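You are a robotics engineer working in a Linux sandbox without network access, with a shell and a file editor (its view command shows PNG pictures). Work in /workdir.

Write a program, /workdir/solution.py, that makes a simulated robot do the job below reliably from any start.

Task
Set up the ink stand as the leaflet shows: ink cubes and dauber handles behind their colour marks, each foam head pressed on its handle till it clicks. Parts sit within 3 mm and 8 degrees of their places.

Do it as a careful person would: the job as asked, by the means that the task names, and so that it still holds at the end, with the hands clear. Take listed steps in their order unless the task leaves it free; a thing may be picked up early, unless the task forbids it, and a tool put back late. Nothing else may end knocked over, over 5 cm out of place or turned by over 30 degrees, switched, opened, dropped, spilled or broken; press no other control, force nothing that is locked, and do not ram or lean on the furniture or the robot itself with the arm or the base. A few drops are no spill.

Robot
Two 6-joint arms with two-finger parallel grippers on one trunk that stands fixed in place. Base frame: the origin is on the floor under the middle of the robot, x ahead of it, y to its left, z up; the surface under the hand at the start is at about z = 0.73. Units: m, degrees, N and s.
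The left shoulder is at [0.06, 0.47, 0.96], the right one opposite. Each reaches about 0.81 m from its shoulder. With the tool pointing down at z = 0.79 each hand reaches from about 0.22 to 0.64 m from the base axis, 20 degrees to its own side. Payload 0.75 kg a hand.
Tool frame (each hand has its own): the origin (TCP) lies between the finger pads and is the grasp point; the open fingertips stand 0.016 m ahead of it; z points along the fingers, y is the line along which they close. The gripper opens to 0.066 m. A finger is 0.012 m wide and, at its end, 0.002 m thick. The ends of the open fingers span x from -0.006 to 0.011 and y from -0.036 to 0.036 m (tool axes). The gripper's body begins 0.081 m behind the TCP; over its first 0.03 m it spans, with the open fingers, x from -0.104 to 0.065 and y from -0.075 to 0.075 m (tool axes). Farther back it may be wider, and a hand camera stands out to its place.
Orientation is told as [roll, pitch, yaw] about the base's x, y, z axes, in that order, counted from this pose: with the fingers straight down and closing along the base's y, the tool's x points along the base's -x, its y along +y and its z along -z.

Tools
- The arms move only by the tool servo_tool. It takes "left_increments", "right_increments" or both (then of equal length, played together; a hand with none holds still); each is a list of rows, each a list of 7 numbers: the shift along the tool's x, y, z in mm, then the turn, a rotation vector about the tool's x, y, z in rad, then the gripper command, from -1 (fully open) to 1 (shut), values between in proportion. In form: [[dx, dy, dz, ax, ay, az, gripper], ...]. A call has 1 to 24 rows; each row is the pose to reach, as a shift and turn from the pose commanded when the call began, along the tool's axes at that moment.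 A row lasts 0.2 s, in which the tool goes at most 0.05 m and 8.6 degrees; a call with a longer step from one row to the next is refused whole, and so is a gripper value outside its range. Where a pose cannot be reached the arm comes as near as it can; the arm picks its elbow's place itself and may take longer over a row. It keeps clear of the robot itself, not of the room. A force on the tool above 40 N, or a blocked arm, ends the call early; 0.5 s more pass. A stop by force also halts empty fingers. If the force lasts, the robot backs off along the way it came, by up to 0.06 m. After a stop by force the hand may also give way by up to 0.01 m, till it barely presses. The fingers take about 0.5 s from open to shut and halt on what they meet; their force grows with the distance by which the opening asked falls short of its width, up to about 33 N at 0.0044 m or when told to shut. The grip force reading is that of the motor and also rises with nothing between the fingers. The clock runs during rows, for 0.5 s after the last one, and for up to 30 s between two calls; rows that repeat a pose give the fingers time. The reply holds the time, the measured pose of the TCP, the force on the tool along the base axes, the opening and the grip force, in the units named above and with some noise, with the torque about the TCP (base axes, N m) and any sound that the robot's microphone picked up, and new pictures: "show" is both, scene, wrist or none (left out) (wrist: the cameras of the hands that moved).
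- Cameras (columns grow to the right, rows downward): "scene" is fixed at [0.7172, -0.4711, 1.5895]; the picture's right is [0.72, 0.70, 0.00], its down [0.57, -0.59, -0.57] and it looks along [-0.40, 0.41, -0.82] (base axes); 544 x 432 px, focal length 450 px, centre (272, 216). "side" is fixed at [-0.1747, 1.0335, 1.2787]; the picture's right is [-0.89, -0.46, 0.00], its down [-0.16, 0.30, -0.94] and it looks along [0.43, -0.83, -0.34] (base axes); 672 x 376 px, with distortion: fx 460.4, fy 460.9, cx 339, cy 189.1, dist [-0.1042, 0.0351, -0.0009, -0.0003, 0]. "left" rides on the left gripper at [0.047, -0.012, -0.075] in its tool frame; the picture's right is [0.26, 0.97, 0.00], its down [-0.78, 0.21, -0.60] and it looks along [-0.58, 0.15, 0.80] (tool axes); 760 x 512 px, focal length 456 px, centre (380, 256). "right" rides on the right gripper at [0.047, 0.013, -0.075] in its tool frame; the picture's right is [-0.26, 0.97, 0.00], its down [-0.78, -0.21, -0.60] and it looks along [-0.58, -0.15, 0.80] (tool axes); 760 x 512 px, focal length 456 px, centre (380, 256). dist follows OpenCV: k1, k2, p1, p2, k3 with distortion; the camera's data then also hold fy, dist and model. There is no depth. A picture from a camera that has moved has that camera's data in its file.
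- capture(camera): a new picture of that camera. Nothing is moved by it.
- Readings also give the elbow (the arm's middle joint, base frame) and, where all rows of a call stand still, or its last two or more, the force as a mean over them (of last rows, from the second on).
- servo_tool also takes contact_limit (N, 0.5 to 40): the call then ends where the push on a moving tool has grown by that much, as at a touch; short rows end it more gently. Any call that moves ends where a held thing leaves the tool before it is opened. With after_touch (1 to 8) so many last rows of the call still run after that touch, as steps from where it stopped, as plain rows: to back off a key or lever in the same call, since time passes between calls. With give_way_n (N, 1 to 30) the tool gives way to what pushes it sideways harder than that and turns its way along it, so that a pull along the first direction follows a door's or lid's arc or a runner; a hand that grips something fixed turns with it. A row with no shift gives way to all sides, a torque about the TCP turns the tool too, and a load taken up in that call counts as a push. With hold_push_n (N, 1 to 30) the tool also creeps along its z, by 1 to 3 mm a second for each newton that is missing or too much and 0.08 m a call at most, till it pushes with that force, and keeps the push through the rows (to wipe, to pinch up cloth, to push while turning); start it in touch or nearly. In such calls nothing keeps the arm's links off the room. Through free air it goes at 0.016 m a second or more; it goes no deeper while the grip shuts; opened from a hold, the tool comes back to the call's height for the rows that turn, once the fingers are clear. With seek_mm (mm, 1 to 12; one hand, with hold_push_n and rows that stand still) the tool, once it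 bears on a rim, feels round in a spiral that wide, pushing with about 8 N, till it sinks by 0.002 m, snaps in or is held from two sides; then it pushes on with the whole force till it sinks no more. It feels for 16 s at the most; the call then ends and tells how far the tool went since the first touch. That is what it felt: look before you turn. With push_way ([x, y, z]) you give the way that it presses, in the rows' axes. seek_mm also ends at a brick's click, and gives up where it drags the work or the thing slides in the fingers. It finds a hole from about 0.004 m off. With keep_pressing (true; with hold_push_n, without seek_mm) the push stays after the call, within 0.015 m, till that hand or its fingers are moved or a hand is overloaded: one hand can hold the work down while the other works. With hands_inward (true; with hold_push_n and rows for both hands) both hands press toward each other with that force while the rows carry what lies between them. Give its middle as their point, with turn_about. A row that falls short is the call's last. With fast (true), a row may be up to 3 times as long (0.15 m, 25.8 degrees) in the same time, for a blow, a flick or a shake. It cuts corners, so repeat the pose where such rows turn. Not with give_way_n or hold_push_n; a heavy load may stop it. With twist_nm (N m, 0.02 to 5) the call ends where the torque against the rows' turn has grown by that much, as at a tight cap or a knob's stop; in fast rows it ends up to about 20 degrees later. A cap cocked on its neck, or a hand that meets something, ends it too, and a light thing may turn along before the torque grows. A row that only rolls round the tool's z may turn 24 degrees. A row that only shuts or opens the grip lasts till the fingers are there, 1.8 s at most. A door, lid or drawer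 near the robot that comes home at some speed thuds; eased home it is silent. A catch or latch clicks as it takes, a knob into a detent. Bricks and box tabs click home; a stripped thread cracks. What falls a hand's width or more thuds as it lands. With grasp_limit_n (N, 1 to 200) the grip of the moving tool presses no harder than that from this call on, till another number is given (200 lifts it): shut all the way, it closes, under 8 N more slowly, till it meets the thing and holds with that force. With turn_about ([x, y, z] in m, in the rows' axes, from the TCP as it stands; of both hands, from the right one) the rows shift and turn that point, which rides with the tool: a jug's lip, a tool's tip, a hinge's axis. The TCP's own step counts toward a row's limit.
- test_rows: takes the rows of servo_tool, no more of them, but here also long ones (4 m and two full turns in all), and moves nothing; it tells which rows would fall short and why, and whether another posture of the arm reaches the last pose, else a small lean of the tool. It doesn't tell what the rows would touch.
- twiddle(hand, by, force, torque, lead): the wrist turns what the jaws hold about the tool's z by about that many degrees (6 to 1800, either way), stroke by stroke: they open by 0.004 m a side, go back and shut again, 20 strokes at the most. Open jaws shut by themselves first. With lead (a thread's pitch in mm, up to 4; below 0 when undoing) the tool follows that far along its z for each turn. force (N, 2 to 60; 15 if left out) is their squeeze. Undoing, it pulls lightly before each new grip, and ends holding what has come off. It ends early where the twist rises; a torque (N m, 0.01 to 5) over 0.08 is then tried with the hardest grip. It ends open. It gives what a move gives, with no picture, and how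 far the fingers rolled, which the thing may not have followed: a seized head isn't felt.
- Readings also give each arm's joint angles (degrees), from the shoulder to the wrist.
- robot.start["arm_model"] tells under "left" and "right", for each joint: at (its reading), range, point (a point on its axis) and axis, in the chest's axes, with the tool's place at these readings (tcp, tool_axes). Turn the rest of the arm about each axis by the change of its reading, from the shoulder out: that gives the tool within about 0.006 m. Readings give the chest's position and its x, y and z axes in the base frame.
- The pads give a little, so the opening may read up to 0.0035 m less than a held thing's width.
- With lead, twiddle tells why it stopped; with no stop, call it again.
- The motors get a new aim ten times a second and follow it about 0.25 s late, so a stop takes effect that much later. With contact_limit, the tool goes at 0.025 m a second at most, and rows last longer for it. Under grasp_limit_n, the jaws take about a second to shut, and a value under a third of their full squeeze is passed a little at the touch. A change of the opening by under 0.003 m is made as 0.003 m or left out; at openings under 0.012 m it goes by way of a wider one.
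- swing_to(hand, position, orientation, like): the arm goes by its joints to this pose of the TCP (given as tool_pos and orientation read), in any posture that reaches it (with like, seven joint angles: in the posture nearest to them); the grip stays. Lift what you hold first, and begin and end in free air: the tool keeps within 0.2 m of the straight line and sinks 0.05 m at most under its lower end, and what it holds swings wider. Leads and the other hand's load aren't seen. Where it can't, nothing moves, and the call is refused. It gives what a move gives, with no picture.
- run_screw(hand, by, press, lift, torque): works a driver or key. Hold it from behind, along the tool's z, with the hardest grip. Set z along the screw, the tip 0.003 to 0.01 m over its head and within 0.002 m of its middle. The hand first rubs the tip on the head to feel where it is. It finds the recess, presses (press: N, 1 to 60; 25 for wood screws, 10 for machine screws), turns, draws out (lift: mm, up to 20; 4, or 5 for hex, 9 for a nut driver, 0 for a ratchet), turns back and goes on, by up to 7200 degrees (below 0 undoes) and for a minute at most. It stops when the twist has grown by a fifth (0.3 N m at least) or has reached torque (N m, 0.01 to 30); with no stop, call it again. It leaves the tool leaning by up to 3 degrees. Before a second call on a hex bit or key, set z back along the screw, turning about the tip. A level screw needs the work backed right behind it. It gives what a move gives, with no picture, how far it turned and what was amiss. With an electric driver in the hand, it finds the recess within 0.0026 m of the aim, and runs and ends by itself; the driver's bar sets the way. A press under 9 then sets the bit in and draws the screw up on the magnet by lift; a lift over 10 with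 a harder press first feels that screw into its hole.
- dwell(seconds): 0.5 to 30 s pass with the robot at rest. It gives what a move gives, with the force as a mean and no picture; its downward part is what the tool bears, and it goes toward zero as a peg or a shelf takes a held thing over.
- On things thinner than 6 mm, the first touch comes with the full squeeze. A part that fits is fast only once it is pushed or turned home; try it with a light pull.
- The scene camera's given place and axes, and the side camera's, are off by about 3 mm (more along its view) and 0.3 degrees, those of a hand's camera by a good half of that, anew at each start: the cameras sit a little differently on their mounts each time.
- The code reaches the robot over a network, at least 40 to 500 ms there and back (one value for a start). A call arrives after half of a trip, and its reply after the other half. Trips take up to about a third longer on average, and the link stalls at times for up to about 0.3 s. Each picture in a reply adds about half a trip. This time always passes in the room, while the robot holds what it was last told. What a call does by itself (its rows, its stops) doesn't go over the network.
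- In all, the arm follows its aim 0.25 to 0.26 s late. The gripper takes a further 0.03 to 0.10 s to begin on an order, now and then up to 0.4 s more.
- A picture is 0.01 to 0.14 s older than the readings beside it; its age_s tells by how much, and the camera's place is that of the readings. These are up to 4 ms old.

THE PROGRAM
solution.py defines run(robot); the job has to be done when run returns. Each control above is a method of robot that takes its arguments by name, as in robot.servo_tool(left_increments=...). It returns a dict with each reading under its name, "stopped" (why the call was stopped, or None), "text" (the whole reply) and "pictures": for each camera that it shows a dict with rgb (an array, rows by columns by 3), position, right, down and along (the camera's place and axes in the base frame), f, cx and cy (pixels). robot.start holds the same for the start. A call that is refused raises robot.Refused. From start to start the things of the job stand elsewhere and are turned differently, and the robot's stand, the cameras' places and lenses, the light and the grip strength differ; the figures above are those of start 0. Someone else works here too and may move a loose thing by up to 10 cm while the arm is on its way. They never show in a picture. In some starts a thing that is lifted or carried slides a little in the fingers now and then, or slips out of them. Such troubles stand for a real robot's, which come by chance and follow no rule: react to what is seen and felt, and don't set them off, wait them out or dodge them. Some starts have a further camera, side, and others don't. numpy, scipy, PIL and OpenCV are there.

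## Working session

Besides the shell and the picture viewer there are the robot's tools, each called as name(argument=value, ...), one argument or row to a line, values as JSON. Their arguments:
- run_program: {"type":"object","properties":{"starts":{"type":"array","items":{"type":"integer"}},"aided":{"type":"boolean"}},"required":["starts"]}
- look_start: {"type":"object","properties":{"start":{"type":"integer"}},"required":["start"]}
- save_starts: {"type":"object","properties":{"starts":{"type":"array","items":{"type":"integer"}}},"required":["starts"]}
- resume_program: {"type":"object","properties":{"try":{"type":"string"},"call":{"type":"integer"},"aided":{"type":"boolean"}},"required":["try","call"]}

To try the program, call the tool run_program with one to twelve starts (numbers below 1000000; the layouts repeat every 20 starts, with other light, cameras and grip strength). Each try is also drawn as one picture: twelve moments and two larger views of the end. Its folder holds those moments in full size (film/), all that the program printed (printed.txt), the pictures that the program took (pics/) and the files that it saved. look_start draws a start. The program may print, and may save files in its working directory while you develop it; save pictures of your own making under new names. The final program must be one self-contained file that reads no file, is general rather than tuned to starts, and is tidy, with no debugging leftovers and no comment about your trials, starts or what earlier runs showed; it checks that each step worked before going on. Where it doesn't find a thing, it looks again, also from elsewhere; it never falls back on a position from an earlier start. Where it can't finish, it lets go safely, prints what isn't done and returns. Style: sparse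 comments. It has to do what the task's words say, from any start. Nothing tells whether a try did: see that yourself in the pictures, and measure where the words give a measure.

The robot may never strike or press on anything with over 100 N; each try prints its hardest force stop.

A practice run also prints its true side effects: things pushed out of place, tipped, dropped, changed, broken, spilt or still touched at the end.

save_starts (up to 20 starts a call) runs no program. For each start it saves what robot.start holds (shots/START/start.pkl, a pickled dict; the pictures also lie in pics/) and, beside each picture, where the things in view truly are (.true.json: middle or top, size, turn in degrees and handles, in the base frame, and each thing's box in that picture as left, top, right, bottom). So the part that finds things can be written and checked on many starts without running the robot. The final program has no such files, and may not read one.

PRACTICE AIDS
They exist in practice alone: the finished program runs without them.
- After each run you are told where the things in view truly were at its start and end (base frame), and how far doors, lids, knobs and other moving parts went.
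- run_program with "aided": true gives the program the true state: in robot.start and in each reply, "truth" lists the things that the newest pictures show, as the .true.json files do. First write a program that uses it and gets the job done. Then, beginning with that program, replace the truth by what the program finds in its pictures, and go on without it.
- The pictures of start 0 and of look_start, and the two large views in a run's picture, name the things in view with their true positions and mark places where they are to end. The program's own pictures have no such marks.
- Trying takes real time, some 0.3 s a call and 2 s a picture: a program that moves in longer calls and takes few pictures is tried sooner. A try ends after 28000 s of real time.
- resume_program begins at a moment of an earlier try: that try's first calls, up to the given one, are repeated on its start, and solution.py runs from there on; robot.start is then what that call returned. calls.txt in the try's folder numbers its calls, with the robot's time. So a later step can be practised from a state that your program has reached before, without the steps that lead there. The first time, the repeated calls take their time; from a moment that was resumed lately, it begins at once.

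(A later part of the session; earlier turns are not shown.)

```bash
cd /workdir && cat src/d_hand.py
```

```text
# ---------------------------------------------------------------- one arm

OPEN, REACH, SHAKE = 0.066, 0.603, 1.5 * DEG


class Trouble(Exception):
    """A step did not work out."""


class Stopped(Trouble):
    """The robot ended a move early."""


def tool_axes(heading, tilt):
    """Fingers down, leant by tilt toward the heading; the camera is on the other side."""
    return rot(EZ * heading) @ rot(-EY * tilt) @ DOWN


class Hand:
    """Moves the true tool pose in the mat's frame, making up for the joints' sag and friction."""
    SAG = np.array([0, 2.45, 2.0, 8, 3, 0]) * DEG  # per metre of lever
    FRICTION = np.array([[0.11, 0.03, 0.05, 0.04, 0.03, 0], [0, 1.3, 0.4, 0, 0, 0]]) * DEG
    STIFFNESS = np.array([230, 230, 230, 100, 230, 230])

    def __init__(self, robot, side):
        self.robot, self.side, self.sign = robot, side, 1 if side == 'left' else -1
        self.chain, self.clicked = Chain(robot.start, side), False
        self.read(robot.start)
        self.aim, self.grip, self.slack = self.q, -1.0, np.eye(4)
        self.bias, self.lag, self.drive, self.wanted = np.zeros(6), np.zeros(6), np.zeros(6), self.q
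        self.cal = Calibration(self.chain, inv(self.chain.fk(self.q)) @ camera_pose(robot.start['pictures'][side]))
        self.view = self.develop(robot.start)
        # Rows count from the commanded pose, so command one that is known.
        here = {key: list(robot.start[f'{side}_{name}']) for key, name in
                (('position', 'tool_pos'), ('orientation', 'orientation'), ('like', 'joint angles'))}
        with contextlib.suppress(robot.Refused):
            self.read(robot.swing_to(hand=side, **here))

    def __str__(self):
        return f'{self.side} hand'

    def read(self, reply):
        R = Rotation.from_euler('xyz', reply[self.side + '_orientation'], degrees=True).as_matrix() @ DOWN
        q = np.radians(reply[self.side + '_joint angles'])[JOINTS]
        exact = self.chain.ik(pose(reply[self.side + '_tool_pos'], R), q)
        self.q, self.width, self.reply = q if exact is None else exact, reply[self.side + '_width'], reply
        self.clicked |= bool(re.search(r'heard:.*(snap|click)', reply.get('text', '')))

    @property
    def tool(self):
        return self.slack @ self.cal.tool(self.q)

    @property
    def shoulder(self):
        return apply(self.cal.foot(), self.chain.shoulder)

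    def stretch(self, T):
        return norm(T[:3, 3] - self.chain.hand_length * T[:3, 2] - self.shoulder)

    def joints(self, T, near=None):
        """Joint readings at which the tool is at T, or None if that is out of easy reach."""
        if not 0.17 < self.stretch(T) < REACH:
            return None
        if near is None:
            wrist = T[:3, 3] - self.chain.hand_length * T[:3, 2] - self.shoulder
            swing, heading = np.arctan2(wrist[1], wrist[0]), np.arctan2(-T[0, 1], T[1, 1])
            near = np.array([-self.sign * swing, 30 * DEG, 80 * DEG, 0, 60 * DEG, self.sign * wrap(heading - swing)])
        q = self.cal.joints(inv(self.slack) @ T, near)
        return q if q is not None and self.leeway(q) > 0 else None

    def leeway(self, q):
        """How far the joints are from their stops, and the wrist from lining up."""
        stops = ((q[:, None] - self.chain.limits) * (1, -1)).min()
        return min(stops - 1.5 * DEG, q[4] - 14 * DEG, 80 * DEG - abs(q[3]))

    def aim_for(self, q, drive):
        """What to command so that the joints, coming from the side that drive tells, stop at q."""
        T, axes, points = self.chain.frames(q)
        lever = np.cross(axes, apply(T, -0.1 * EZ) - points)[:, 2]
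        return q + self.SAG * lever - self.bias + drive * (self.FRICTION[0] + self.FRICTION[1] * abs(lever) + self.lag)

    def play(self, aims, **options):
        """Command these joint angles, one row each."""
        for k in range(0, len(aims), 24):
            back = inv(self.chain.fk(self.aim))
            steps = [back @ self.chain.fk(q) for q in aims[k:k + 24]]
            rows = [[*map(float, np.r_[T[:3, 3] / MM, log(T[:3, :3])]), float(self.grip)] for T in steps]
            try:
                self.read(self.robot.servo_tool(**{self.side + '_increments': rows}, **options))
            except self.robot.Refused as refusal:
                raise Trouble(f'a move of the {self} was refused: {refusal}') from None
            self.aim = self.q if self.reply['stopped'] else aims[k:k + 24][-1]
            if self.reply['stopped']:
                raise Stopped(f'the {self} was stopped: {self.reply["stopped"]}')

    def follow(self, corners, pace=0.035, shake=0.0):
        """Go through these joint readings in rows of at most the pace (m); a last shake eases the friction."""
        corners = np.array([self.q, *corners])
        poses = [self.chain.fk(q) for q in corners]
        gaps = [diff(b, a) for a, b in zip(poses, poses[1:])]
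        gaps = [max(norm(d[:3]), 0.33 * norm(d[3:]), 0.2 * np.abs(b - a).max(), 1e-6)
                for d, a, b in zip(gaps, corners, corners[1:])]
        way = np.r_[0, np.cumsum(gaps)]
        count = int(np.ceil(way[-1] / pace)) + (way[-1] > 0.012) + (way[-1] > 0.06)
        strides = np.minimum(np.minimum(np.arange(1, count + 1), np.arange(count, 0, -1)), 2)
        marks = way[-1] * np.cumsum(strides) / strides.sum()
        path = np.array([np.interp(marks, way, c) for c in corners.T]).T
        aims, stuck, drive = [], self.q, np.zeros(6)
        for q in path:
            moving = np.abs(q - stuck) > 0.04 * DEG
            drive, stuck = np.where(moving, np.sign(q - stuck), drive), np.where(moving, q, stuck)
            aims.append(self.aim_for(q, drive))
        self.drive, self.wanted = drive, path[-1]
        self.play(self.spaced(aims) + [aims[-1] + np.eye(6)[5] * shake * k for k in ((1, -1, 0, 0) if shake else [0])])

    def spaced(self, aims):
        out = [self.aim]
        for q in aims:
            d = diff(self.chain.fk(q), self.chain.fk(out[-1]))
            count = int(max(norm(d[:3]) / 0.044, norm(d[3:]) / (7.6 * DEG))) + 1
            out += list(np.linspace(out[-1], q, count + 1)[1:])
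        return out[1:]

    def within_reach(self, T):
        while self.stretch(T) > REACH - MM:
            T = shifted(T, MM * unit((self.shoulder - T[:3, 3]) * (1, 1, 0)))
        return T

    def rise(self, T, q, height):
        """Joint readings from T up to the height, drawing in toward the shoulder at the end of the reach."""
        path = [q]
        for z in np.linspace(T[2, 3], height, max(int(np.ceil((height - T[2, 3]) / 0.015)), 0) + 1)[1:]:
            T = self.within_reach(shifted(T, EZ * (z - T[2, 3])))
            q = self.joints(T, q)
            if q is None:
                break
            path.append(q)
        return path

    def lift(self, by):
        self.follow(self.rise(self.tool, self.q, self.tool[2, 3] + by), 0.02)

    def move(self, T, pace=0.02, shake=SHAKE):
        """Go to T in a straight line."""
        start, path = self.tool, [self.q]
        d = diff(T, start)
        for t in np.linspace(0, 1, int(norm(d[:3]) / 0.02) + 2)[1:]:
            path.append(self.joints(self.within_reach(nudged(start, t * d)), path[-1]))
            if path[-1] is None or self.stretch(T) > REACH + 0.003:
                raise Trouble(f'the {self} cannot reach')
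        self.follow(path[1:], pace, shake)

    def settle(self, T, tolerance, points=np.zeros((1, 3)), tries=4):
        """Go to T till the points (tool frame) are within the tolerance sideways, and thrice that in height."""
        for _ in range(tries):
            self.move(T)
            miss = np.clip(self.q - self.wanted, -0.6 * DEG, 0.6 * DEG)
            self.bias += 0.2 * abs(self.drive) * miss
            self.lag = np.clip(self.lag - 0.12 * self.drive * miss, -0.3 * DEG, 0.5 * DEG)
            trace('  settle', mm((apply(self.tool, points) - apply(T, points)).mean(0)), deg(diff(self.tool, T)[3:]))  #D
            if norm((apply(T, points) - apply(self.tool, points)) * (1, 1, 0.33), axis=1).max() < tolerance:
                return

    def press(self, T, force):
        """Aim beyond T by as much as the soft joints need to push down there with this force."""
        q = self.joints(self.within_reach(T), self.q)
        if q is None:
            raise Trouble(f'the {self} cannot reach')
        aim = self.aim_for(q, 0) - force * self.chain.jacobian(q)[1][2] / self.STIFFNESS
        self.play(self.spaced([(aim + self.aim) / 2, aim]) + [aim])

    def set_width(self, width):
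        self.grip = 1 - 2 * np.clip(width, 0, OPEN) / OPEN
        self.play([self.aim] * 3)

    def develop(self, reply):
        view = View(reply['pictures'][self.side], None)
        view.q = self.q
        view.side = self.side  #D
        view.hidden = silhouette(view.at(self.cal.mount()), fingers(self.width), 14 if self.cal.count < 8 else 11)
        self.cal.locate(view, self.q)
        return view

    def look(self):
        self.play([self.aim], show='wrist')
        self.view = self.develop(self.reply)
        self.trust(self.view)
        return self.view

    def trust(self, view):
        self.slack = view.T @ inv(self.cal.tool(self.q) @ self.cal.mount())
```

```bash
cd /workdir && cat src/g_job.py | head -420
```

```text
# ---------------------------------------------------------------- the job

TRIES = 8


class Job:
    def __init__(self, robot):
        self.hands = [Hand(robot, side) for side in ('left', 'right')]
        self.scene, self.area = Scene(self.hands), None
        self.hand = self.load = self.held = None  # the hand at work, what it holds, and that in its tool frame
        self.pressed, self.tries = set(), collections.Counter()
        self.handicaps = collections.defaultdict(collections.Counter)  # for hands that failed to put a part in

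    # ---- moving and looking

    def park(self, hand):
        goal = pose((0.3, hand.sign * 0.44, 0.27), tool_axes(-hand.sign * 10 * DEG, 0))
        hand.follow(plan_way(hand, self.scene, goal))

    def use(self, hand):
        for other in self.hands:
            if other is not hand and self.hand in (None, other):
                self.park(other)
        self.hand = hand

    def travel(self, goal):
        self.carry()
        self.hand.follow(plan_way(self.hand, self.scene, goal, self.load), 0.025 if self.load else 0.04)

    def carry(self):
        if self.load:
            self.load.T = self.hand.tool @ self.held

    def look(self):
        view = self.hand.look()
        self.carry()
        view.sound = self.scene.base is None or self.scene.sight_base(view)
        if not view.sound and view.locked and not view.firm:
            view.T, view.locked = view.reckoned, False
            view.sound = self.scene.sight_base(view)
        self.hand.trust(view)
        self.carry()
        return view

    def explore(self, hands, cells, views, steepest=1.0):
        """One more picture of the cells, from where the views so far show them least."""
        def covered(view):
            slope = unit(view.eye - cells)[:, 2]
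            return view.sees(view.project(cells), 25) * np.clip(4 * slope - 2.4, 0, 1) * (slope <= steepest)

        need, options = np.prod([np.ones(len(cells))] + [1 - 0.7 * covered(view) for view in views], 0), []
        for hand in hands:
            mount = hand.cal.mount()
            for x, y, heading, tilt in itertools.product(np.arange(0.28, 0.53, 0.06), np.arange(-0.06, 0.45, 0.06),
                                                         (-75, -40, -5, 30), (-18, 3, 20)):
                T = pose((x, hand.sign * y, 0.21), tool_axes(hand.sign * heading * DEG, tilt * DEG))
                if hand.stretch(T) < REACH - 0.012:
                    view = hand.view.at(T @ mount)
                    fresh = np.clip(min([norm(view.eye - v.eye) for v in views] + [1]) / 0.08, 0.01, 1)
                    options.append((covered(view) @ need * fresh * (1.5 if hand is self.hand else 1), hand, T))
        hand, T = next((hand, T) for _, hand, T in sorted(options, key=lambda o: -o[0]) if hand.joints(T) is not None)
        self.use(hand)
        self.travel(T)
        view = self.look()
        if self.load:
            view.hidden |= silhouette(view, [self.load.corners], 25)
        return view

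    def survey(self):
        """Calibrate both arms on the mat, give them one frame by way of the base, and find everything."""
        views, bases = [], []
        for hand in self.hands:
            side = sorted((-0.05 - hand.sign * 0.06, -0.05 + hand.sign * 0.4))
            cells, own, base = lattice((0.26, 0.64), side, (0.02, 0.02), step=0.02), [], None
            while base is None:
                if len(own) == 16:
                    raise Trouble('the base was not found')
                own.append(self.explore([hand], cells, own))
                if len(own) >= 6 and hand.cal.count >= 4:
                    for view in own:
                        hand.cal.locate(view, view.q, learn=False)
                    base = find_base([view for view in own if view.locked])
            bases.append(base)
            shift = np.round((bases[0].T - base.T)[:3, 3] / GRID) * GRID
            hand.cal.x[6:9] += shift
            hand.slack = np.eye(4)
            views += [view.at(shifted(view.T, shift)) for view in own if view.locked]
        fit(bases[0], views, [])
        self.scene.things.append(bases[0])
        x, y, _ = self.scene.home = bases[0].T[:3, 3]
        near = min(hand.shoulder[0] for hand in self.hands) + TRUNK_AHEAD + 0.02
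        self.area = np.array([(max(x - 0.27, near), x + 0.17), (y - 0.5, y + 0.5)])
        self.scene.find(views, self.area)
        self.hunt(self.area, views, 12)
        corners = np.vstack([thing.corners[:, :2] for thing in self.scene.things])
        self.scene.bounds = corners.min(0), corners.max(0)
        trace('survey', ' '.join(f'{t}:{t.T[0, 3] * 1e3:.0f},{t.T[1, 3] * 1e3:.0f}' for t in self.scene.things))  #D

    def wanted(self):
        return [key for key in self.scene.missing() if self.tries[key] < TRIES]

    def hunt(self, area, views, most):
        """Take further pictures of the area till nothing is missing."""
        for k in range(most):
            if not self.wanted():
                return
            trace('missing', [(s.name, c) for s, c in self.scene.missing()])  #D
            unnamed = [t.middle for t in self.scene.things if t.colour is None and t.shape not in (BASE, RAIL)]
            cells = (np.array(unnamed), views, 0.9) if unnamed and k % 3 < 2 else (self.cells(area), views)
            views.append(self.explore(self.free_hands(), *cells))
            self.scene.find(views, area)
            show(views[-1], self.scene.things)  #D

    def cells(self, area):
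        return lattice(*area, (0.02, 0.02), step=0.02)

    def free_hands(self):
        return [self.hand] if self.load else self.hands

    def around(self, points, span):
        low, high = np.min(points, 0)[:2] - span, np.max(points, 0)[:2] + span
        return np.clip(np.c_[low, high], self.area[:, :1], self.area[:, 1:])

    def review(self):
        """Bring the scene up to date about the spots where something went wrong."""
        scene, views = self.scene, []
        for _ in range(2):
            views.append(self.explore(self.free_hands(), self.cells(self.around(scene.clues, 0.08)), views))
        if not all(view.sound for view in views):
            self.refind_base(views)
        for view in views:
            scene.revise(view, [self.load])
        area = self.around(scene.clues, 0.135)
        scene.find(views, area)
        show(views[-1], scene.things)  #D
        self.hunt(area, views, 4)
        self.hunt(self.area, views, 10)
        scene.clues.clear()
        for key in self.wanted():
            self.tries[key] += TRIES // 2

    def refind_base(self, views):
        for _ in range(6):
            views.append(self.explore(self.free_hands(), self.cells(self.around(self.scene.base.corners, 0.03)), views))
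            riders = [Thing(t.shape, inv(self.scene.base.T) @ t.T) for t in self.scene.things if t.seated]
            base = find_base([view for view in views if view.locked], riders)
            if base is not None:
                trace('base found again', mm(diff(base.T, self.scene.base.T)[:3]), deg(diff(base.T, self.scene.base.T)[5]))  #D
                return self.scene.move_base(base.T)
        raise Trouble('the base was not found')

    # ---- handling

    def holding(self, thing):
        return abs(self.hand.width - HOLDS[thing.shape].width * MM + 0.001) < 0.004

    def pick(self, thing, plan):
        hand, scene = plan.hand, self.scene
        trace('PLAN', thing, hand, round(plan.cost, 2), 'tilt', deg(np.arcsin(plan.grasp[0, 2])), mm(plan.grasp[:3, 3]), mm(plan.width), 'to', mm(plan.end[:3, 3]))  #D
        self.use(hand)
        hand.set_width(plan.width)
        twin, before = inv(thing.T) @ plan.start, plan.start @ plan.grasp @ pose(-EZ * APPROACH)
        self.travel(before)
        view = self.look()
        if thing.shape is not BASE:
            self.sight_target(thing, view)
        if scene.revise(view, [thing]) or norm(diff(thing.T @ twin, plan.start) * (1, 1, 1, 0.05, 0.05, 0.05)) > 0.006:
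            raise Trouble('something has been moved')
        thing.T = thing.T @ twin
        tool = thing.T @ plan.grasp
        hand.settle(tool @ pose(-EZ * 0.018), 0.0025, tries=3)
        hand.settle(shifted(tool, EZ * 0.003), 0.0015, tries=2)
        hand.settle(tool, 0.0009, tries=3)
        hand.set_width(0)
        trace('shut', hand.width, hand.reply[hand.side + '_grip_force'])  #D
        if not self.holding(thing):
            scene.clues.append(thing.middle)
            raise Trouble(f'the {thing} is not in the fingers')
        held = inv(hand.tool) @ thing.T
        self.load, self.held = thing, shifted(held, -EY * apply(held, plan.grasp[:3, 3])[1])

    def sight_target(self, thing, view):
        others, best = self.scene.without(thing).things, (0, None)
        loose = stiffness((3, 3, 0), (0, 0, 6 if thing.shape.period else 0))
        for span in (0.002, 0.014):
            seen = copy.copy(thing)
            search(seen, [view], others, square(span, 0.001), width=2)
            quality, count = fit(seen, [view], others, loose)
            best = max(best, (quality, seen.T), key=lambda b: b[0])
            trace('target', thing, round(quality, 2), count, mm(diff(seen.T, thing.T)[:3]), view.locked)  #D
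            if quality > 0.58:
                break
        show(view, self.scene.things)  #D
        if best[0] < 0.45:
            self.scene.forget(thing)
            raise Trouble(f'the {thing} is not where it was')
        thing.T = best[1]

    def sight_load(self, view):
        """Measure how the load sits in the fingers; it may have slid or turned between them."""
        thing, tool, best = self.load, self.hand.tool, (0, None)
        others, axes = self.scene.without(thing).things, tool[:3, :3]
        for reach, wide in ((0.001, False), (0.003, False), (0.002, True)):
            seen = copy.copy(thing)
            if wide:
                turns = np.arange(-24, 25, 3) * DEG if thing.shape is not RAIL else np.arange(-12, 13, 1) * DEG
                search(seen, [view], others, square(0.016, 0.00125)[:, [0, 2, 1]] @ axes.T, turns, 3, axes[:, 1])
            roll = 2 if thing.shape.period else 0.8
            loose = stiffness((1.5, 0.6, 1.5), (0.8, 1.5, roll), axes, (tool - seen.T)[:3, 3])
            quality, count = fit(seen, [view], others, loose, reach)
            doubt = 0.03 * wide + 8 * norm(seen.middle - thing.middle)
            best = max(best, (quality * min(count / 25, 1) - doubt, seen.T), key=lambda b: b[0])
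            trace('load', thing, round(quality, 2), count, mm(diff(seen.T, thing.T)[:3] @ axes), deg(diff(seen.T, thing.T)[3:] @ axes), mm(apply(inv(tool) @ seen.T, MM * np.array(HOLDS[thing.shape].point))))  #D
            if best[0] > 0.73:
                break
        if best[0] < 0.35 or not self.holding(thing):
            show(view, self.scene.things)  #D
            raise Trouble(f'the {thing} has slipped')
        thing.T, self.held = best[1], inv(tool) @ best[1]

    def sight_place(self, view):
        """Where the load has to go, by the part that takes it."""
        scene, thing = self.scene, self.load
        taker, goal = scene.taker(thing), scene.place_of(thing)
        if not view.sound:
            raise Trouble('the base is not where it was')
        if taker is scene.base:
            return goal
        home = nearest_twin(taker.shape, scene.place_of(taker), taker.T)
        seen = Thing(taker.shape, shifted(home, 0.5 * (taker.T - home)[:3, 3]))
        snug = stiffness((0.6, 0.6, 0), (0, 0, 0.2 if taker.shape is RAIL else 0))
        quality, count = fit(seen, [view], scene.without(taker).things, snug, 0.002)
        trace('taker', taker, round(quality, 2), count, mm(diff(seen.T, home)[:3]), deg(diff(seen.T, home)[5]))  #D
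        if count > 25 and quality < 0.25:
            raise Trouble(f'the {taker} is not where it was')
        return seen.T @ inv(home) @ goal

    def over(self, goal, height):
        """The tool pose that has the load this high over the goal, leant a little at the end of the reach."""
        T = shifted(goal, EZ * height)
        lean = np.r_[0, 0, 0, unit(np.cross(EZ, self.hand.shoulder - T[:3, 3])) * 0.25 * DEG]
        for _ in range(10):
            if self.hand.stretch(T @ inv(self.held)) > REACH - 0.003:
                T = nudged(T, lean)
        return T @ inv(self.held)

    def suiting(self, goals):
        goal = plan_put(self.hand, self.scene, self.load, inv(self.held), goals)
        if goal is None:
            raise Trouble(f'the {self.load} cannot be put there as it is held')
        return goal

    def insert(self, goal):
        """Put the load into its place."""
        hand, thing = self.hand, self.load
        rim = HOLDS[thing.shape].entry * MM
        self.travel(self.over(goal, rim + 0.013))
        for _ in range(5):
            before, view = self.held, self.look()
            self.sight_load(view)
            goal = nearest_twin(thing.shape, self.sight_place(view), goal)
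            show(view, self.scene.things)  #D
            if norm(diff(self.held, before) * (1, 1, 1, 0.07, 0.07, 0.07)) > 0.004:
                goal = self.suiting([goal])
                self.travel(self.over(goal, rim + 0.013))
                continue
            tips = apply(self.held, MM * np.outer(PINS if thing.shape is RAIL else [0], EX))
            hand.clicked, place = False, inv(self.scene.base.T) @ goal
            with contextlib.suppress(Stopped):
                hand.settle(self.over(goal, rim + 0.006), 0.0014, tips)
                hand.settle(self.over(goal, rim + 0.002), 0.0008, tips)
                self.lower(goal, rim)
                if thing.shape is HEAD:
                    self.push(self.over(goal, 0.002), (6, 10, 14))
            view = self.look()
            self.sight_load(view)
            off = diff(thing.T, self.scene.base.T @ place)
            trace('in?', mm(off[:3]), deg(off[3:]), hand.clicked)  #D
            show(view, self.scene.things)  #D
            if thing.shape is HEAD and hand.clicked:
                self.pressed.add(thing.colour)
                return
            if off[2] < {HEAD: 0.0042, CUBE: 0.0035}.get(thing.shape, 0.005) and norm(off[:2]) < 0.0025:
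                return
            hand.lift(rim + 0.011 - off[2])
        raise Trouble(f'the {thing} does not go in')

    def lower(self, goal, rim):
        """Sink the load; where it bears on the rim, slide it about the middle till it drops in."""
        shape, height, aside, stalls = self.load.shape, rim + 0.002, np.zeros(3), 0
        while height > (0.0038 if shape is HEAD else 0.0015) and stalls < (9 if height > 0.004 else 2):
            step = (0.003 if height > rim - 0.003 else 0.011) + 0.0004 * stalls
            target = self.over(shifted(goal, aside), max(min(height, rim) - step, -0.002))
            self.hand.move(target, shake=SHAKE * (shape is not RAIL))
            self.carry()
            off = (self.load.T - goal)[:3, 3]
            trace('  lower', mm(aside[:2]), mm(off), np.round(self.hand.reply[self.hand.side + '_ft_force']))  #D
            if off[2] > height - 0.001:
                stalls += 1
                aside = rot(EZ * 2.4 * stalls) @ EX * 0.0003 * stalls - np.clip(off, -0.002, 0.002) * (1, 1, 0)
            elif off[2] < rim - 0.002:
                aside = np.zeros(3)
            height = min(height, off[2])

    def push(self, T, forces):
        """Press down at T harder and harder, till it clicks or the hand slides off."""
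        hand = self.hand
        for force in forces:
            heard = hand.clicked
            hand.press(T, force)
            off = (hand.tool - T)[:3, 3]
            trace('  press', force, mm(off), np.round(hand.reply[hand.side + '_ft_force']), hand.clicked)  #D
            if heard or norm(off[:2]) > 0.005 or off[2] < -0.006:
                break
        hand.press(hand.tool, 0)

    def release(self):
        """Let go, draw back and look."""
        thing, hand = self.load, self.hand
        self.carry()
        self.load = None
        hand.set_width(hand.width + HOLDS[thing.shape].gaps[1] * MM)
        hand.lift(thing.corners[:, 2].max() + 0.03 - hand.tool[2, 3])
        return self.look()

    def put_down(self, spot):
        """Stand the load on the mat."""
        hand, thing = self.hand, self.load
        self.travel(self.over(spot, 0.012))
        self.sight_load(self.look())
        hand.settle(self.over(spot, 0.005), 0.002, self.held[None, :3, 3], 2)
        for height in (0, -0.001, -0.003):
            hand.move(self.over(spot, height), shake=0)
            self.carry()
            if thing.T[2, 3] < 0.0012:
                break
        self.held = inv(hand.tool) @ flat_pose(*thing.T[:2, 3], 0, yaw_of(thing.T))
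        self.sight_target(thing, self.release())

    def drag(self):
        """Draw the base a little nearer where its places are hard to reach."""
        plan, base = plan_drag(self.hands, self.scene), self.scene.base
        if plan is not None:
            self.pick(base, plan)
            self.load = None
            aim = shifted(self.hand.tool, (plan.end - base.T)[:3, 3])
            for _ in range(3):
                self.hand.move(aim, 0.005, 0)
                moved = self.hand.tool @ self.held
                aim = shifted(aim, np.clip(0.7 * (plan.end - moved)[:3, 3], -0.005, 0.005) * (1, 1, 0))
                trace('  dragging', mm(diff(moved, plan.end)[:3]), np.round(self.hand.reply[self.hand.side + '_ft_force']))  #D
            self.hand.press(self.hand.tool, 0)
            self.scene.move_base(flat_pose(*moved[:2, 3], 0, yaw_of(moved)))
            trace('dragged', mm(diff(moved, plan.end)[:3]), deg(diff(moved, plan.end)[3:]))  #D
            self.hand.set_width(plan.width)
            self.hand.lift(0.06)
            view = self.look()
            show(view, self.scene.things)  #D
            if not view.sound:
                raise Trouble('the base is not where it should be')

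    def press_head(self, head):
        """Press a head that sits on its peg home with the shut fingertips."""
        options = []
        for hand, tilt, T in itertools.product(self.hands, TILTS, twins(HEAD, head.T)):
            tip = MM * np.array([3 + np.clip(0.6 * tilt, -5, 5), 0, 16])
            tool = T @ pose(EZ * 0.024, tool_axes(0, tilt * DEG)) @ pose(-tip)
            cost = (tilt / 20) ** 2 + (hand is not self.hand) + norm(diff(tool, hand.tool)[3:]) ** 2 / 6
            cost += pose_cost(hand, self.scene.without(head), head, [tool, shifted(tool, EZ * 0.02)], 0.0)
            options.append((cost, hand, inv(head.T) @ tool))
        cost, hand, grasp = min(options, key=lambda o: o[0])
        if cost == np.inf:
            raise Trouble(f'the {head} cannot be pressed')
        self.use(hand)
        self.travel(shifted(head.T @ grasp, EZ * 0.018))
        self.check_seated(head, self.look())
        T = shifted(head.T @ grasp, EZ * head.proud)
        hand.set_width(0)
        hand.settle(shifted(T, EZ * 0.004), 0.0012)
        hand.clicked = False
        with contextlib.suppress(Stopped):
            self.push(T, (6, 12, 17, 22, 26, 30, 34))
        hand.lift(0.022)
        hand.set_width(0.04)
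        self.check_seated(head, self.look())
        if hand.clicked or head.proud < 0.0008:
            self.pressed.add(head.colour)

    def check_seated(self, thing, view):
        seated = self.scene.sight_seated(thing, [view])
        show(view, self.scene.things)  #D
        if not seated:
            self.scene.forget(thing)
            raise Trouble(f'the {thing} is not seen in its place')

    def install(self, thing):
        """Put the thing in its place, or else where the next move can."""
        key = thing.shape, thing.colour
        if not thing.seated:
            plan = (plan_step(self.hands, self.scene, thing, self.handicaps[key])
                    or plan_step(self.hands, self.scene.cramped(), thing, self.handicaps[key]))
            if plan is None:
                self.tries[key] += TRIES // 2
                return print(f'no way to take the {thing} to its place')
            self.pick(thing, plan)
            if plan.end[2, 3] < FLOOR * MM / 2:
                return self.put_down(plan.end)
            self.handicaps[key][plan.hand] += 1.5
            self.insert(plan.end)
            self.check_seated(thing, self.release())
        if thing.shape is HEAD and thing.colour not in self.pressed:
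            self.press_head(thing)

    def recover(self):
        """Get the hand free and the scene up to date."""
        hand, scene = self.hand, self.scene
        scene.clues.append(hand.tool[:3, 3])
        if self.load and not self.holding(self.load):
```

```bash
cd /workdir && sed -n '420,520p' src/g_job.py; cat src/f_scene.py
```

```text
        if self.load and not self.holding(self.load):
            self.carry()
            scene.forget(self.load)
            self.load = None
        if not self.load:
            hand.set_width(max(hand.width + 0.006, 0.034))
        hand.lift(0.05)
        self.review()
        if self.load:
            self.set_aside()

    def set_aside(self):
        self.put_down(self.suiting(self.near_spots()))

    def near_spots(self):
        return sorted(free_spots(self.scene, self.load), key=lambda T: norm((T - self.hand.tool)[:2, 3]))[:40]

    def let_down(self):
        """Lower the load onto the mat, however it sits in the fingers."""
        self.carry()
        hand, here = self.hand, self.hand.tool
        height = min(self.load.corners[:, 2].min(), here[2, 3] - 0.018)
        for spot in self.near_spots():
            T = shifted(here, np.r_[(spot - self.load.T)[:2, 3], 0.002 - height])
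            if hand.joints(T) is not None:
                self.travel(shifted(T, EZ * 0.02))
                return hand.move(T, shake=0)

    def attempt(self, step, *args):
        try:
            return step(*args)
        except Trouble as trouble:
            print(trouble)
            trace('TROUBLE', trouble)  #D
        for _ in range(3):
            try:
                return self.recover()
            except Trouble as trouble:
                print(trouble)
                trace('TROUBLE', trouble)  #D
        raise Trouble('the hand could not be freed')

    # ---- the order of work

    def done(self, key):
        thing = self.scene.get(*key)
        return thing is not None and thing.seated and (thing.shape is not HEAD or thing.colour in self.pressed)

    def next_step(self):
        for stage in STAGES:
            keys = [key for key in stage if not self.done(key) and self.tries[key] < TRIES
                    and self.scene.ready(Thing(key[0], None, key[1]))]
            if keys:
                return min(keys, key=lambda key: self.tries[key])
        return None

    def inspect(self):
        """Look the whole stand over, and take up again whatever is not in its place."""
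        scene, views = self.scene, []
        parts = [thing for thing in scene.things if thing.seated]
        while parts and len(views) < 8:
            views.append(self.explore(self.hands, np.array([thing.middle for thing in parts]), views, 0.93))
            show(views[-1], scene.things)  #D
            if len(views) > 2:
                parts = [thing for thing in parts if not scene.sight_seated(thing, views)]
        for thing in parts:
            scene.forget(thing)
            self.tries[thing.shape, thing.colour] += 1
        if scene.clues:
            raise Trouble('not everything is seen in its place')

    def work(self):
        if self.scene.base is None:
            self.survey()
        for _ in range(3):
            while key := self.next_step():
                checkpoint(self)  #D
                if key[0] in (RAIL, HANDLE) and not any(self.tries[other] for other in STAGES[key[0] is HANDLE]):
                    self.attempt(self.drag)
                self.tries[key] += 1
                thing = self.scene.get(*key)
                self.attempt(self.install, thing) if thing else self.attempt(self.recover)
            self.attempt(self.inspect)
            for key in self.tries:
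                self.tries[key] = min(self.tries[key], TRIES - 3)
            if not self.next_step():
                break

    def finish(self):
        for step in (self.set_aside, self.let_down, self.release):
            if self.load:
                with contextlib.suppress(Trouble):
                    step()
        for hand in self.hands:
            with contextlib.suppress(Trouble):
                self.park(hand)
        undone = [str(Thing(key[0], None, key[1])) for key in itertools.chain(*STAGES) if not self.done(key)]
        print('Not done: ' + ', '.join(undone) if undone else 'The ink stand is set up.')


def run(robot):


# ---------------------------------------------------------------- what is where

STAGES = [[(RAIL, None)]] + [[(shape, colour) for colour in range(6)] for shape in (HANDLE, HEAD, CUBE)]
TRUNK_AHEAD, TRUNK_BELOW = 0.122, 0.124  # the trunk's upper front edge, from the shoulders


class Scene:
    def __init__(self, hands):
        self.hands, self.things, self.clues = hands, [], []
        self.bounds = self.home = None
        self.caution = 1.0  # share of the usual room that the hand keeps

    def get(self, shape, colour=None):
        return next((t for t in self.things if t.shape is shape and t.colour == colour), None)

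    @property
    def base(self):
        return self.get(BASE)

    @property
    def stand(self):
        return [t for t in self.things if t.seated or t.shape is BASE]

    def without(self, thing):
        other = copy.copy(self)
        other.things = [t for t in self.things if t is not thing]
        return other

    def cramped(self):
        other = copy.copy(self)
        other.caution = 0.0
        return other

    def place_of(self, thing):
        if thing.shape is RAIL:
            return self.base.T @ pose(MM * np.array([0, RAIL_Y, POST]))
        y, z = {HANDLE: (RAIL_Y, FLOOR), HEAD: (RAIL_Y, FLOOR + COLLAR), CUBE: (POCKET_Y, FLOOR)}[thing.shape]
        return self.base.T @ pose(MM * np.array([SLOTS[thing.colour], y, z]))

    def taker(self, thing):
        """The part that the thing goes into or onto."""
        return {HANDLE: self.get(RAIL), HEAD: self.get(HANDLE, thing.colour)}.get(thing.shape, self.base)

    def ready(self, thing):
        return self.taker(thing) in self.stand

    def move_base(self, T):
        change = T @ inv(self.base.T)
        for thing in self.stand:
            thing.T = change @ thing.T

    def clearance(self, P, spared=()):
        """Distance to the things, to the robot's trunk, and to the leaflet and whatever stands beside the mat."""
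        d = clearance(P, [t for t in self.things if t not in spared])
        x, y, z = np.moveaxis(P, -1, 0)
        a, b = (hand.shoulder for hand in self.hands)
        ahead = (P - a) @ unit(np.cross(a - b, EZ))
        d = np.minimum(d, np.maximum(ahead - TRUNK_AHEAD, z - (a[2] + b[2]) / 2 + TRUNK_BELOW))
        if self.bounds is not None:
            (_, right), (far, left) = self.bounds
            d = np.minimum(d, 0.87 * (far + 0.045 + 0.55 * z - x))
            d = np.minimum(d, np.maximum(np.minimum(y - right, left - y) + 0.075, z - 0.085))
        return d

    def name_colours(self, shape):
        """Share out the colours that are still open among the loose parts of this shape."""
        parts = [t for t in self.things if t.shape is shape and not t.seated]
        colours = sorted(set(range(6)) - {t.colour for t in self.things if t.shape is shape and t.seated})
        misfit = np.array([[3 if p.paint is None else min(hue_misfit(p.paint, k), 20) for k in colours] for p in parts])
        for part in parts:
            part.colour = None
        if parts and colours:
            pairs = list(zip(*linear_sum_assignment(misfit + [[6 * (1 - p.score)] for p in parts])))
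            for i, k in pairs:
                if misfit[i, k] < 2.5:
                    parts[i].colour = colours[k]
            if all(self.get(shape, k) for k in colours):
                self.things = [t for t in self.things if t not in parts or t.colour is not None]

    def missing(self):
        return [key for key in itertools.chain(*STAGES) if self.get(*key) is None]

    def find(self, views, area):
        """Add the missing things that these views show, in their places or loose in the area."""
        self.things = [t for t in self.things if t.colour is not None or t.shape in (BASE, RAIL)]
        for shape, colour in self.missing():
            thing = Thing(shape, np.eye(4), colour)
            if self.ready(thing) and self.sight_seated(thing, views):
                self.things.append(thing)
        if self.get(RAIL) is None:
            self.things += filter(None, [find_rail(views, self.things)])
        shapes = [shape for shape in TELLING if shape in dict(self.missing())]
        self.things += find_parts(views, self.things, shapes, area, 8 + len(self.missing()))
        for shape in TELLING:
            self.name_colours(shape)

    def sight_base(self, view):
        """Follow the base, and correct the camera by it where the grid does not; False if it is not where it was."""
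        seen, others = copy.copy(self.base), self.without(self.base).things
        if len(visible_edges(seen, view, others)[0]) < 70:
            return True
        snug = stiffness((0.6, 0.6, 0.4 if view.firm else 0.6), (0.12, 0.12, 0.15))
        quality, _ = fit(seen, [view], others, snug, 0.002)
        if quality < 0.66:
            other = copy.copy(self.base)
            search(other, [view], others, square(0.009, 0.001), np.arange(-3, 3.1, 0.5) * DEG, 2.5)
            better, _ = fit(other, [view], others, stiffness((4, 4, 0.4), (0.12, 0.12, 1.5)), 0.002)
            if better > max(quality + 0.14, 0.62):
                quality, seen = better, other
        trace('  base', round(quality, 2), mm(diff(seen.T, self.base.T)[:3]), deg(diff(seen.T, self.base.T)[3:]), int(view.locked) + int(view.firm))  #D
        if quality > 0.5:
            level = flat_pose(*seen.T[:2, 3], 0, yaw_of(seen.T)) if view.firm else self.base.T
            view.T = level @ inv(seen.T) @ view.T
            self.move_base(level)
        return quality > 0.38

    def sight_seated(self, thing, views):
        """Whether the views show the thing in its place; if so, it is noted there."""
        goal = nearest_twin(thing.shape, self.place_of(thing), thing.T)
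        guesses, others = [Thing(thing.shape, goal) for _ in range(3)], self.without(thing).things
        views, snug = facing(views, guesses[0].middle, -150), stiffness(1.5, (0.6, 0.6, 1 if thing.shape.period else 0))
        fits = [fit(seen, views, others, snug, reach) for seen, reach in zip(guesses, (0.001, 0.002, 0.003))]
        (quality, count), seen = max(zip(fits, guesses), key=lambda f: f[0])
        top = pose(MM * np.array(HOLDS[thing.shape].point))
        off, tint = diff(seen.T @ top, goal @ top), None if thing.shape is RAIL else paint(seen, views, others)
        surety = quality * min(count / 45, 1) - 0.5 * laid_bare(self.taker(thing) or self.base, views, others, seen)
        if quality > 0.3 or len(views) < 2: trace('seated', thing, round(quality, 2), count, mm(off[:3]), deg(off[3:]), None if tint is None else (int(np.angle(tint) / DEG % 360), round(abs(tint), 2)), 'sure', round(surety, 2))  #D
        if (surety < 0.3 or norm(off[:2]) > 0.0028 or norm(off[3:]) > 5 * DEG
                or abs(off[2]) > (0.0045 if thing.shape is HEAD else 0.0022)
                or tint is not None and (abs(tint) < 0.12 or hue_misfit(tint, thing.colour) > 6)):
            return False
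        thing.T, thing.seated, thing.proud = shifted(goal, off[:3] * (0.7, 0.7, 0)), True, off[2]
        return True

    def revise(self, view, spared=()):
        """Forget the things that should be plain in the view and are not; gives where they were."""
        gone = []
        for thing in self.things:
            if thing.shape is BASE or thing in spared or not facing([view], thing.middle, -150):
                continue
            others = self.without(thing).things
            count = len(visible_edges(thing, view, others)[0])
            share = count / max(len(visible_edges(thing, view, others if thing.seated else [], unhidden)[0]), 1)
            if count < 40 or share < (0.25 if thing.shape is RAIL else 0.6) or unit(view.eye - thing.middle)[2] < 0.5:
                continue
            seen = copy.copy(thing)
            quality, _ = fit(seen, [view], others, stiffness((2, 2, 0), (0, 0, 3)), 0.003)
            if quality < 0.45: trace('  doubt', thing, round(quality, 2), count, mm(diff(seen.T, thing.T)[:2]))  #D
            if quality < 0.3:
                gone.append(thing)
        for thing in gone:
            self.forget(thing)
        return gone

    def forget(self, thing):
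        self.things = self.without(thing).things
        self.clues.append(thing.middle)
```

```bash
cd /workdir && cat > dev/cast.py <<'E'
import glob,cv2,numpy as np,sys,os
rows=[]
for d in sorted(glob.glob('shots/*')):
    for s in ('left','right'):
        f=glob.glob(d+f'/pics/*_{s}.png')
        if not f: continue
        im=cv2.imread(f[0])[:,:,::-1]
        rows.append((d[6:],s,im))
print(len(rows))
ims=[cv2.resize(r[2][:,:,::-1],(190,128),interpolation=cv2.INTER_AREA) for r in rows]
for im,r in zip(ims,rows): cv2.putText(im,r[0]+r[1][0],(2,12),0,0.4,(0,255,0))
for p in range(0,len(ims),100):
    part=ims[p:p+100]
    while len(part)%10: part.append(np.zeros_like(part[0]))
    cv2.imwrite(f'v/cast{p//100}.png',np.vstack([np.hstack(part[k:k+10]) for k in range(0,len(part),10)]))
E
python dev/cast.py; ls shots | wc -l; ls shots/200001 shots/200001/pics
```

```text
240
120
shots/200001:
pics
start.pkl

shots/200001/pics:
000_left.json
000_left.png
000_left.true.json
000_right.json
000_right.png
000_right.true.json
000_scene.json
000_scene.png
000_scene.true.json
000_side.json
000_side.png
000_side.true.json
```

View /workdir/v/cast0.png

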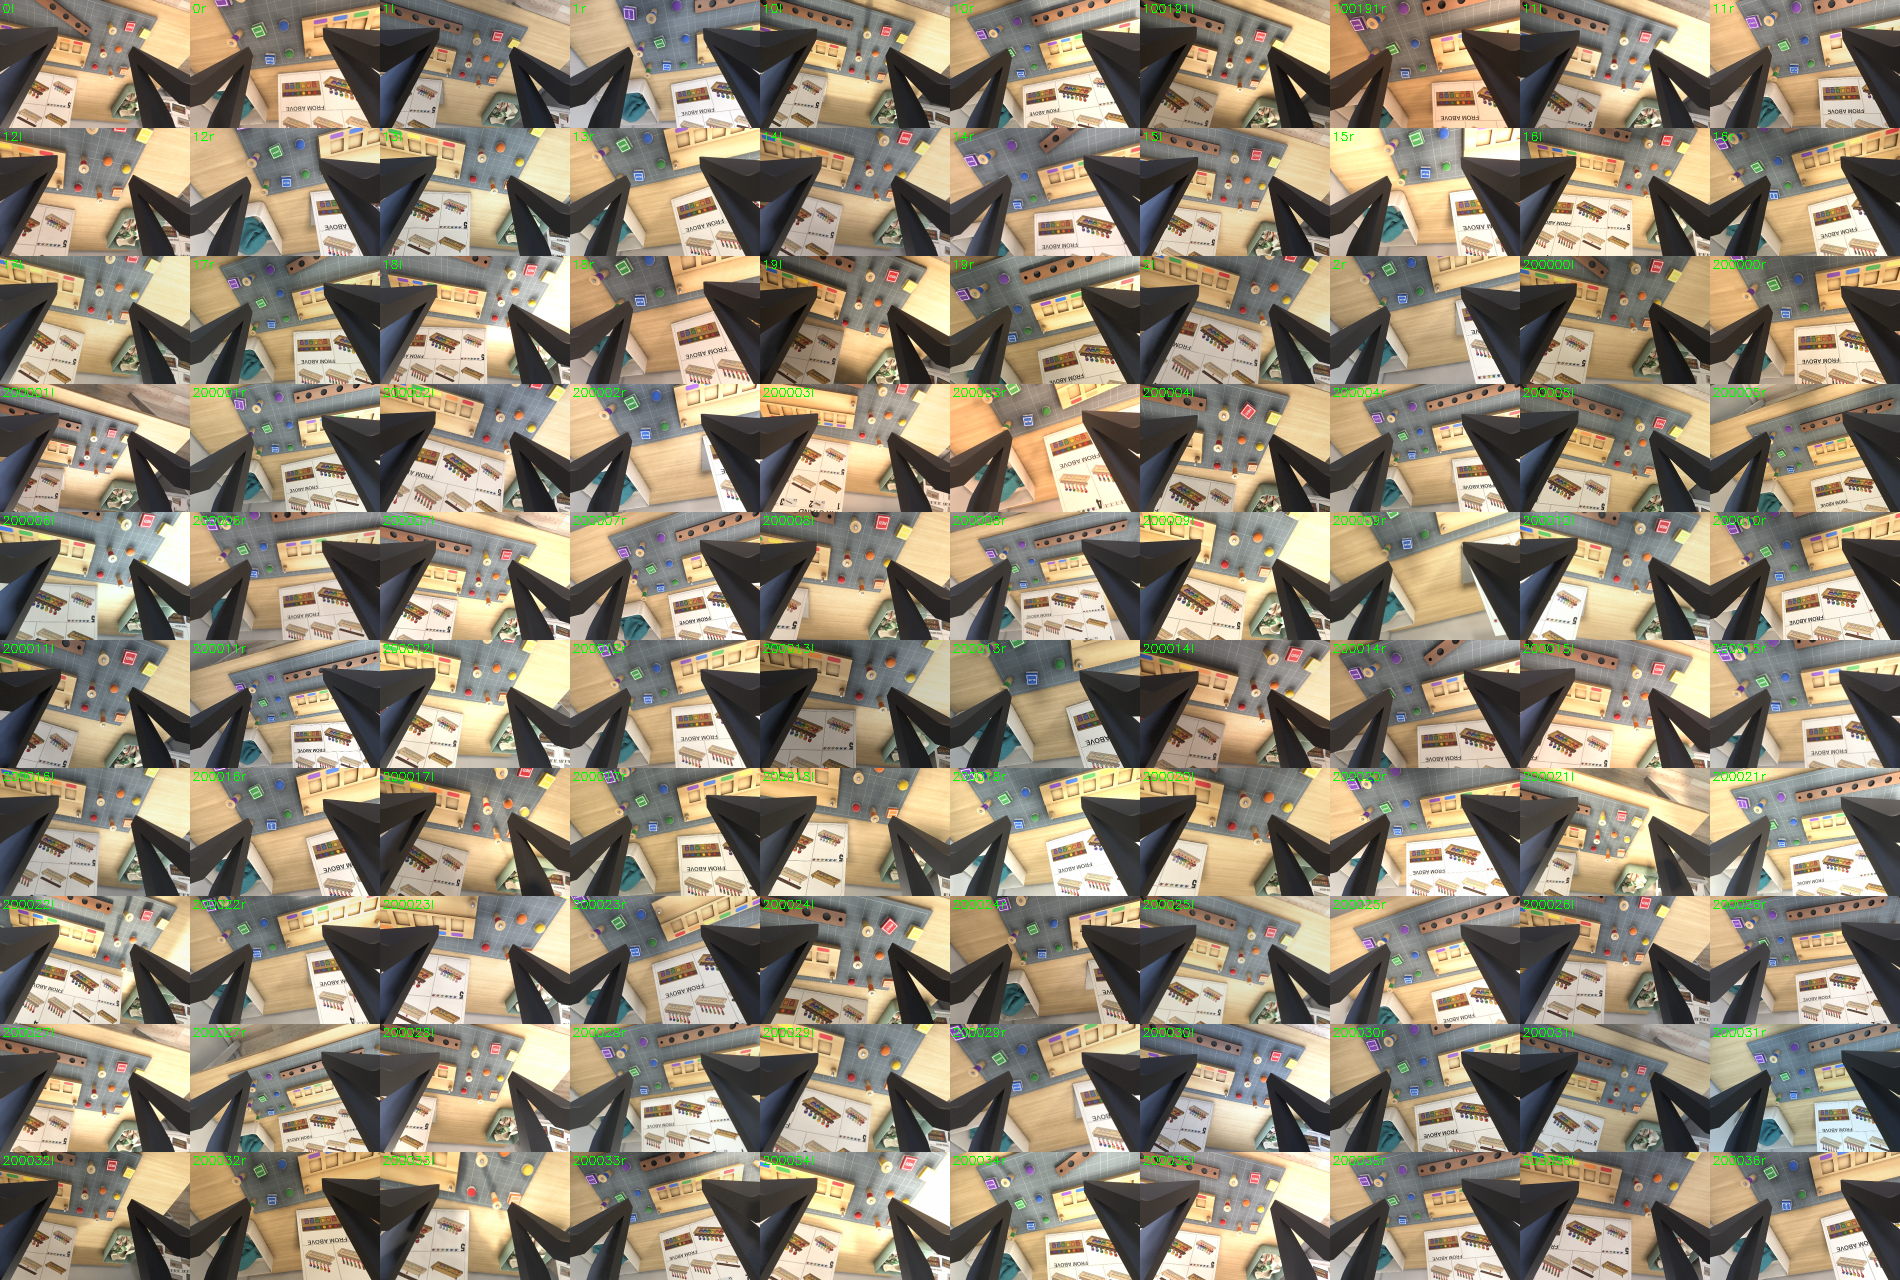

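```bash
cd /workdir && python - <<'E'
import cv2,numpy as np,glob
fs=['runs/028_start100191/pics/%s.png'%n for n in ('000_right','023_right','028_right','036_right','009_left','014_left')]
ims=[cv2.resize(cv2.imread(f),None,fx=.7,fy=.7,interpolation=cv2.INTER_AREA) for f in fs]
cv2.imwrite('v/a.png',np.vstack([np.hstack(ims[:3]),np.hstack(ims[3:])]))
E
```

```text
(no output)
```

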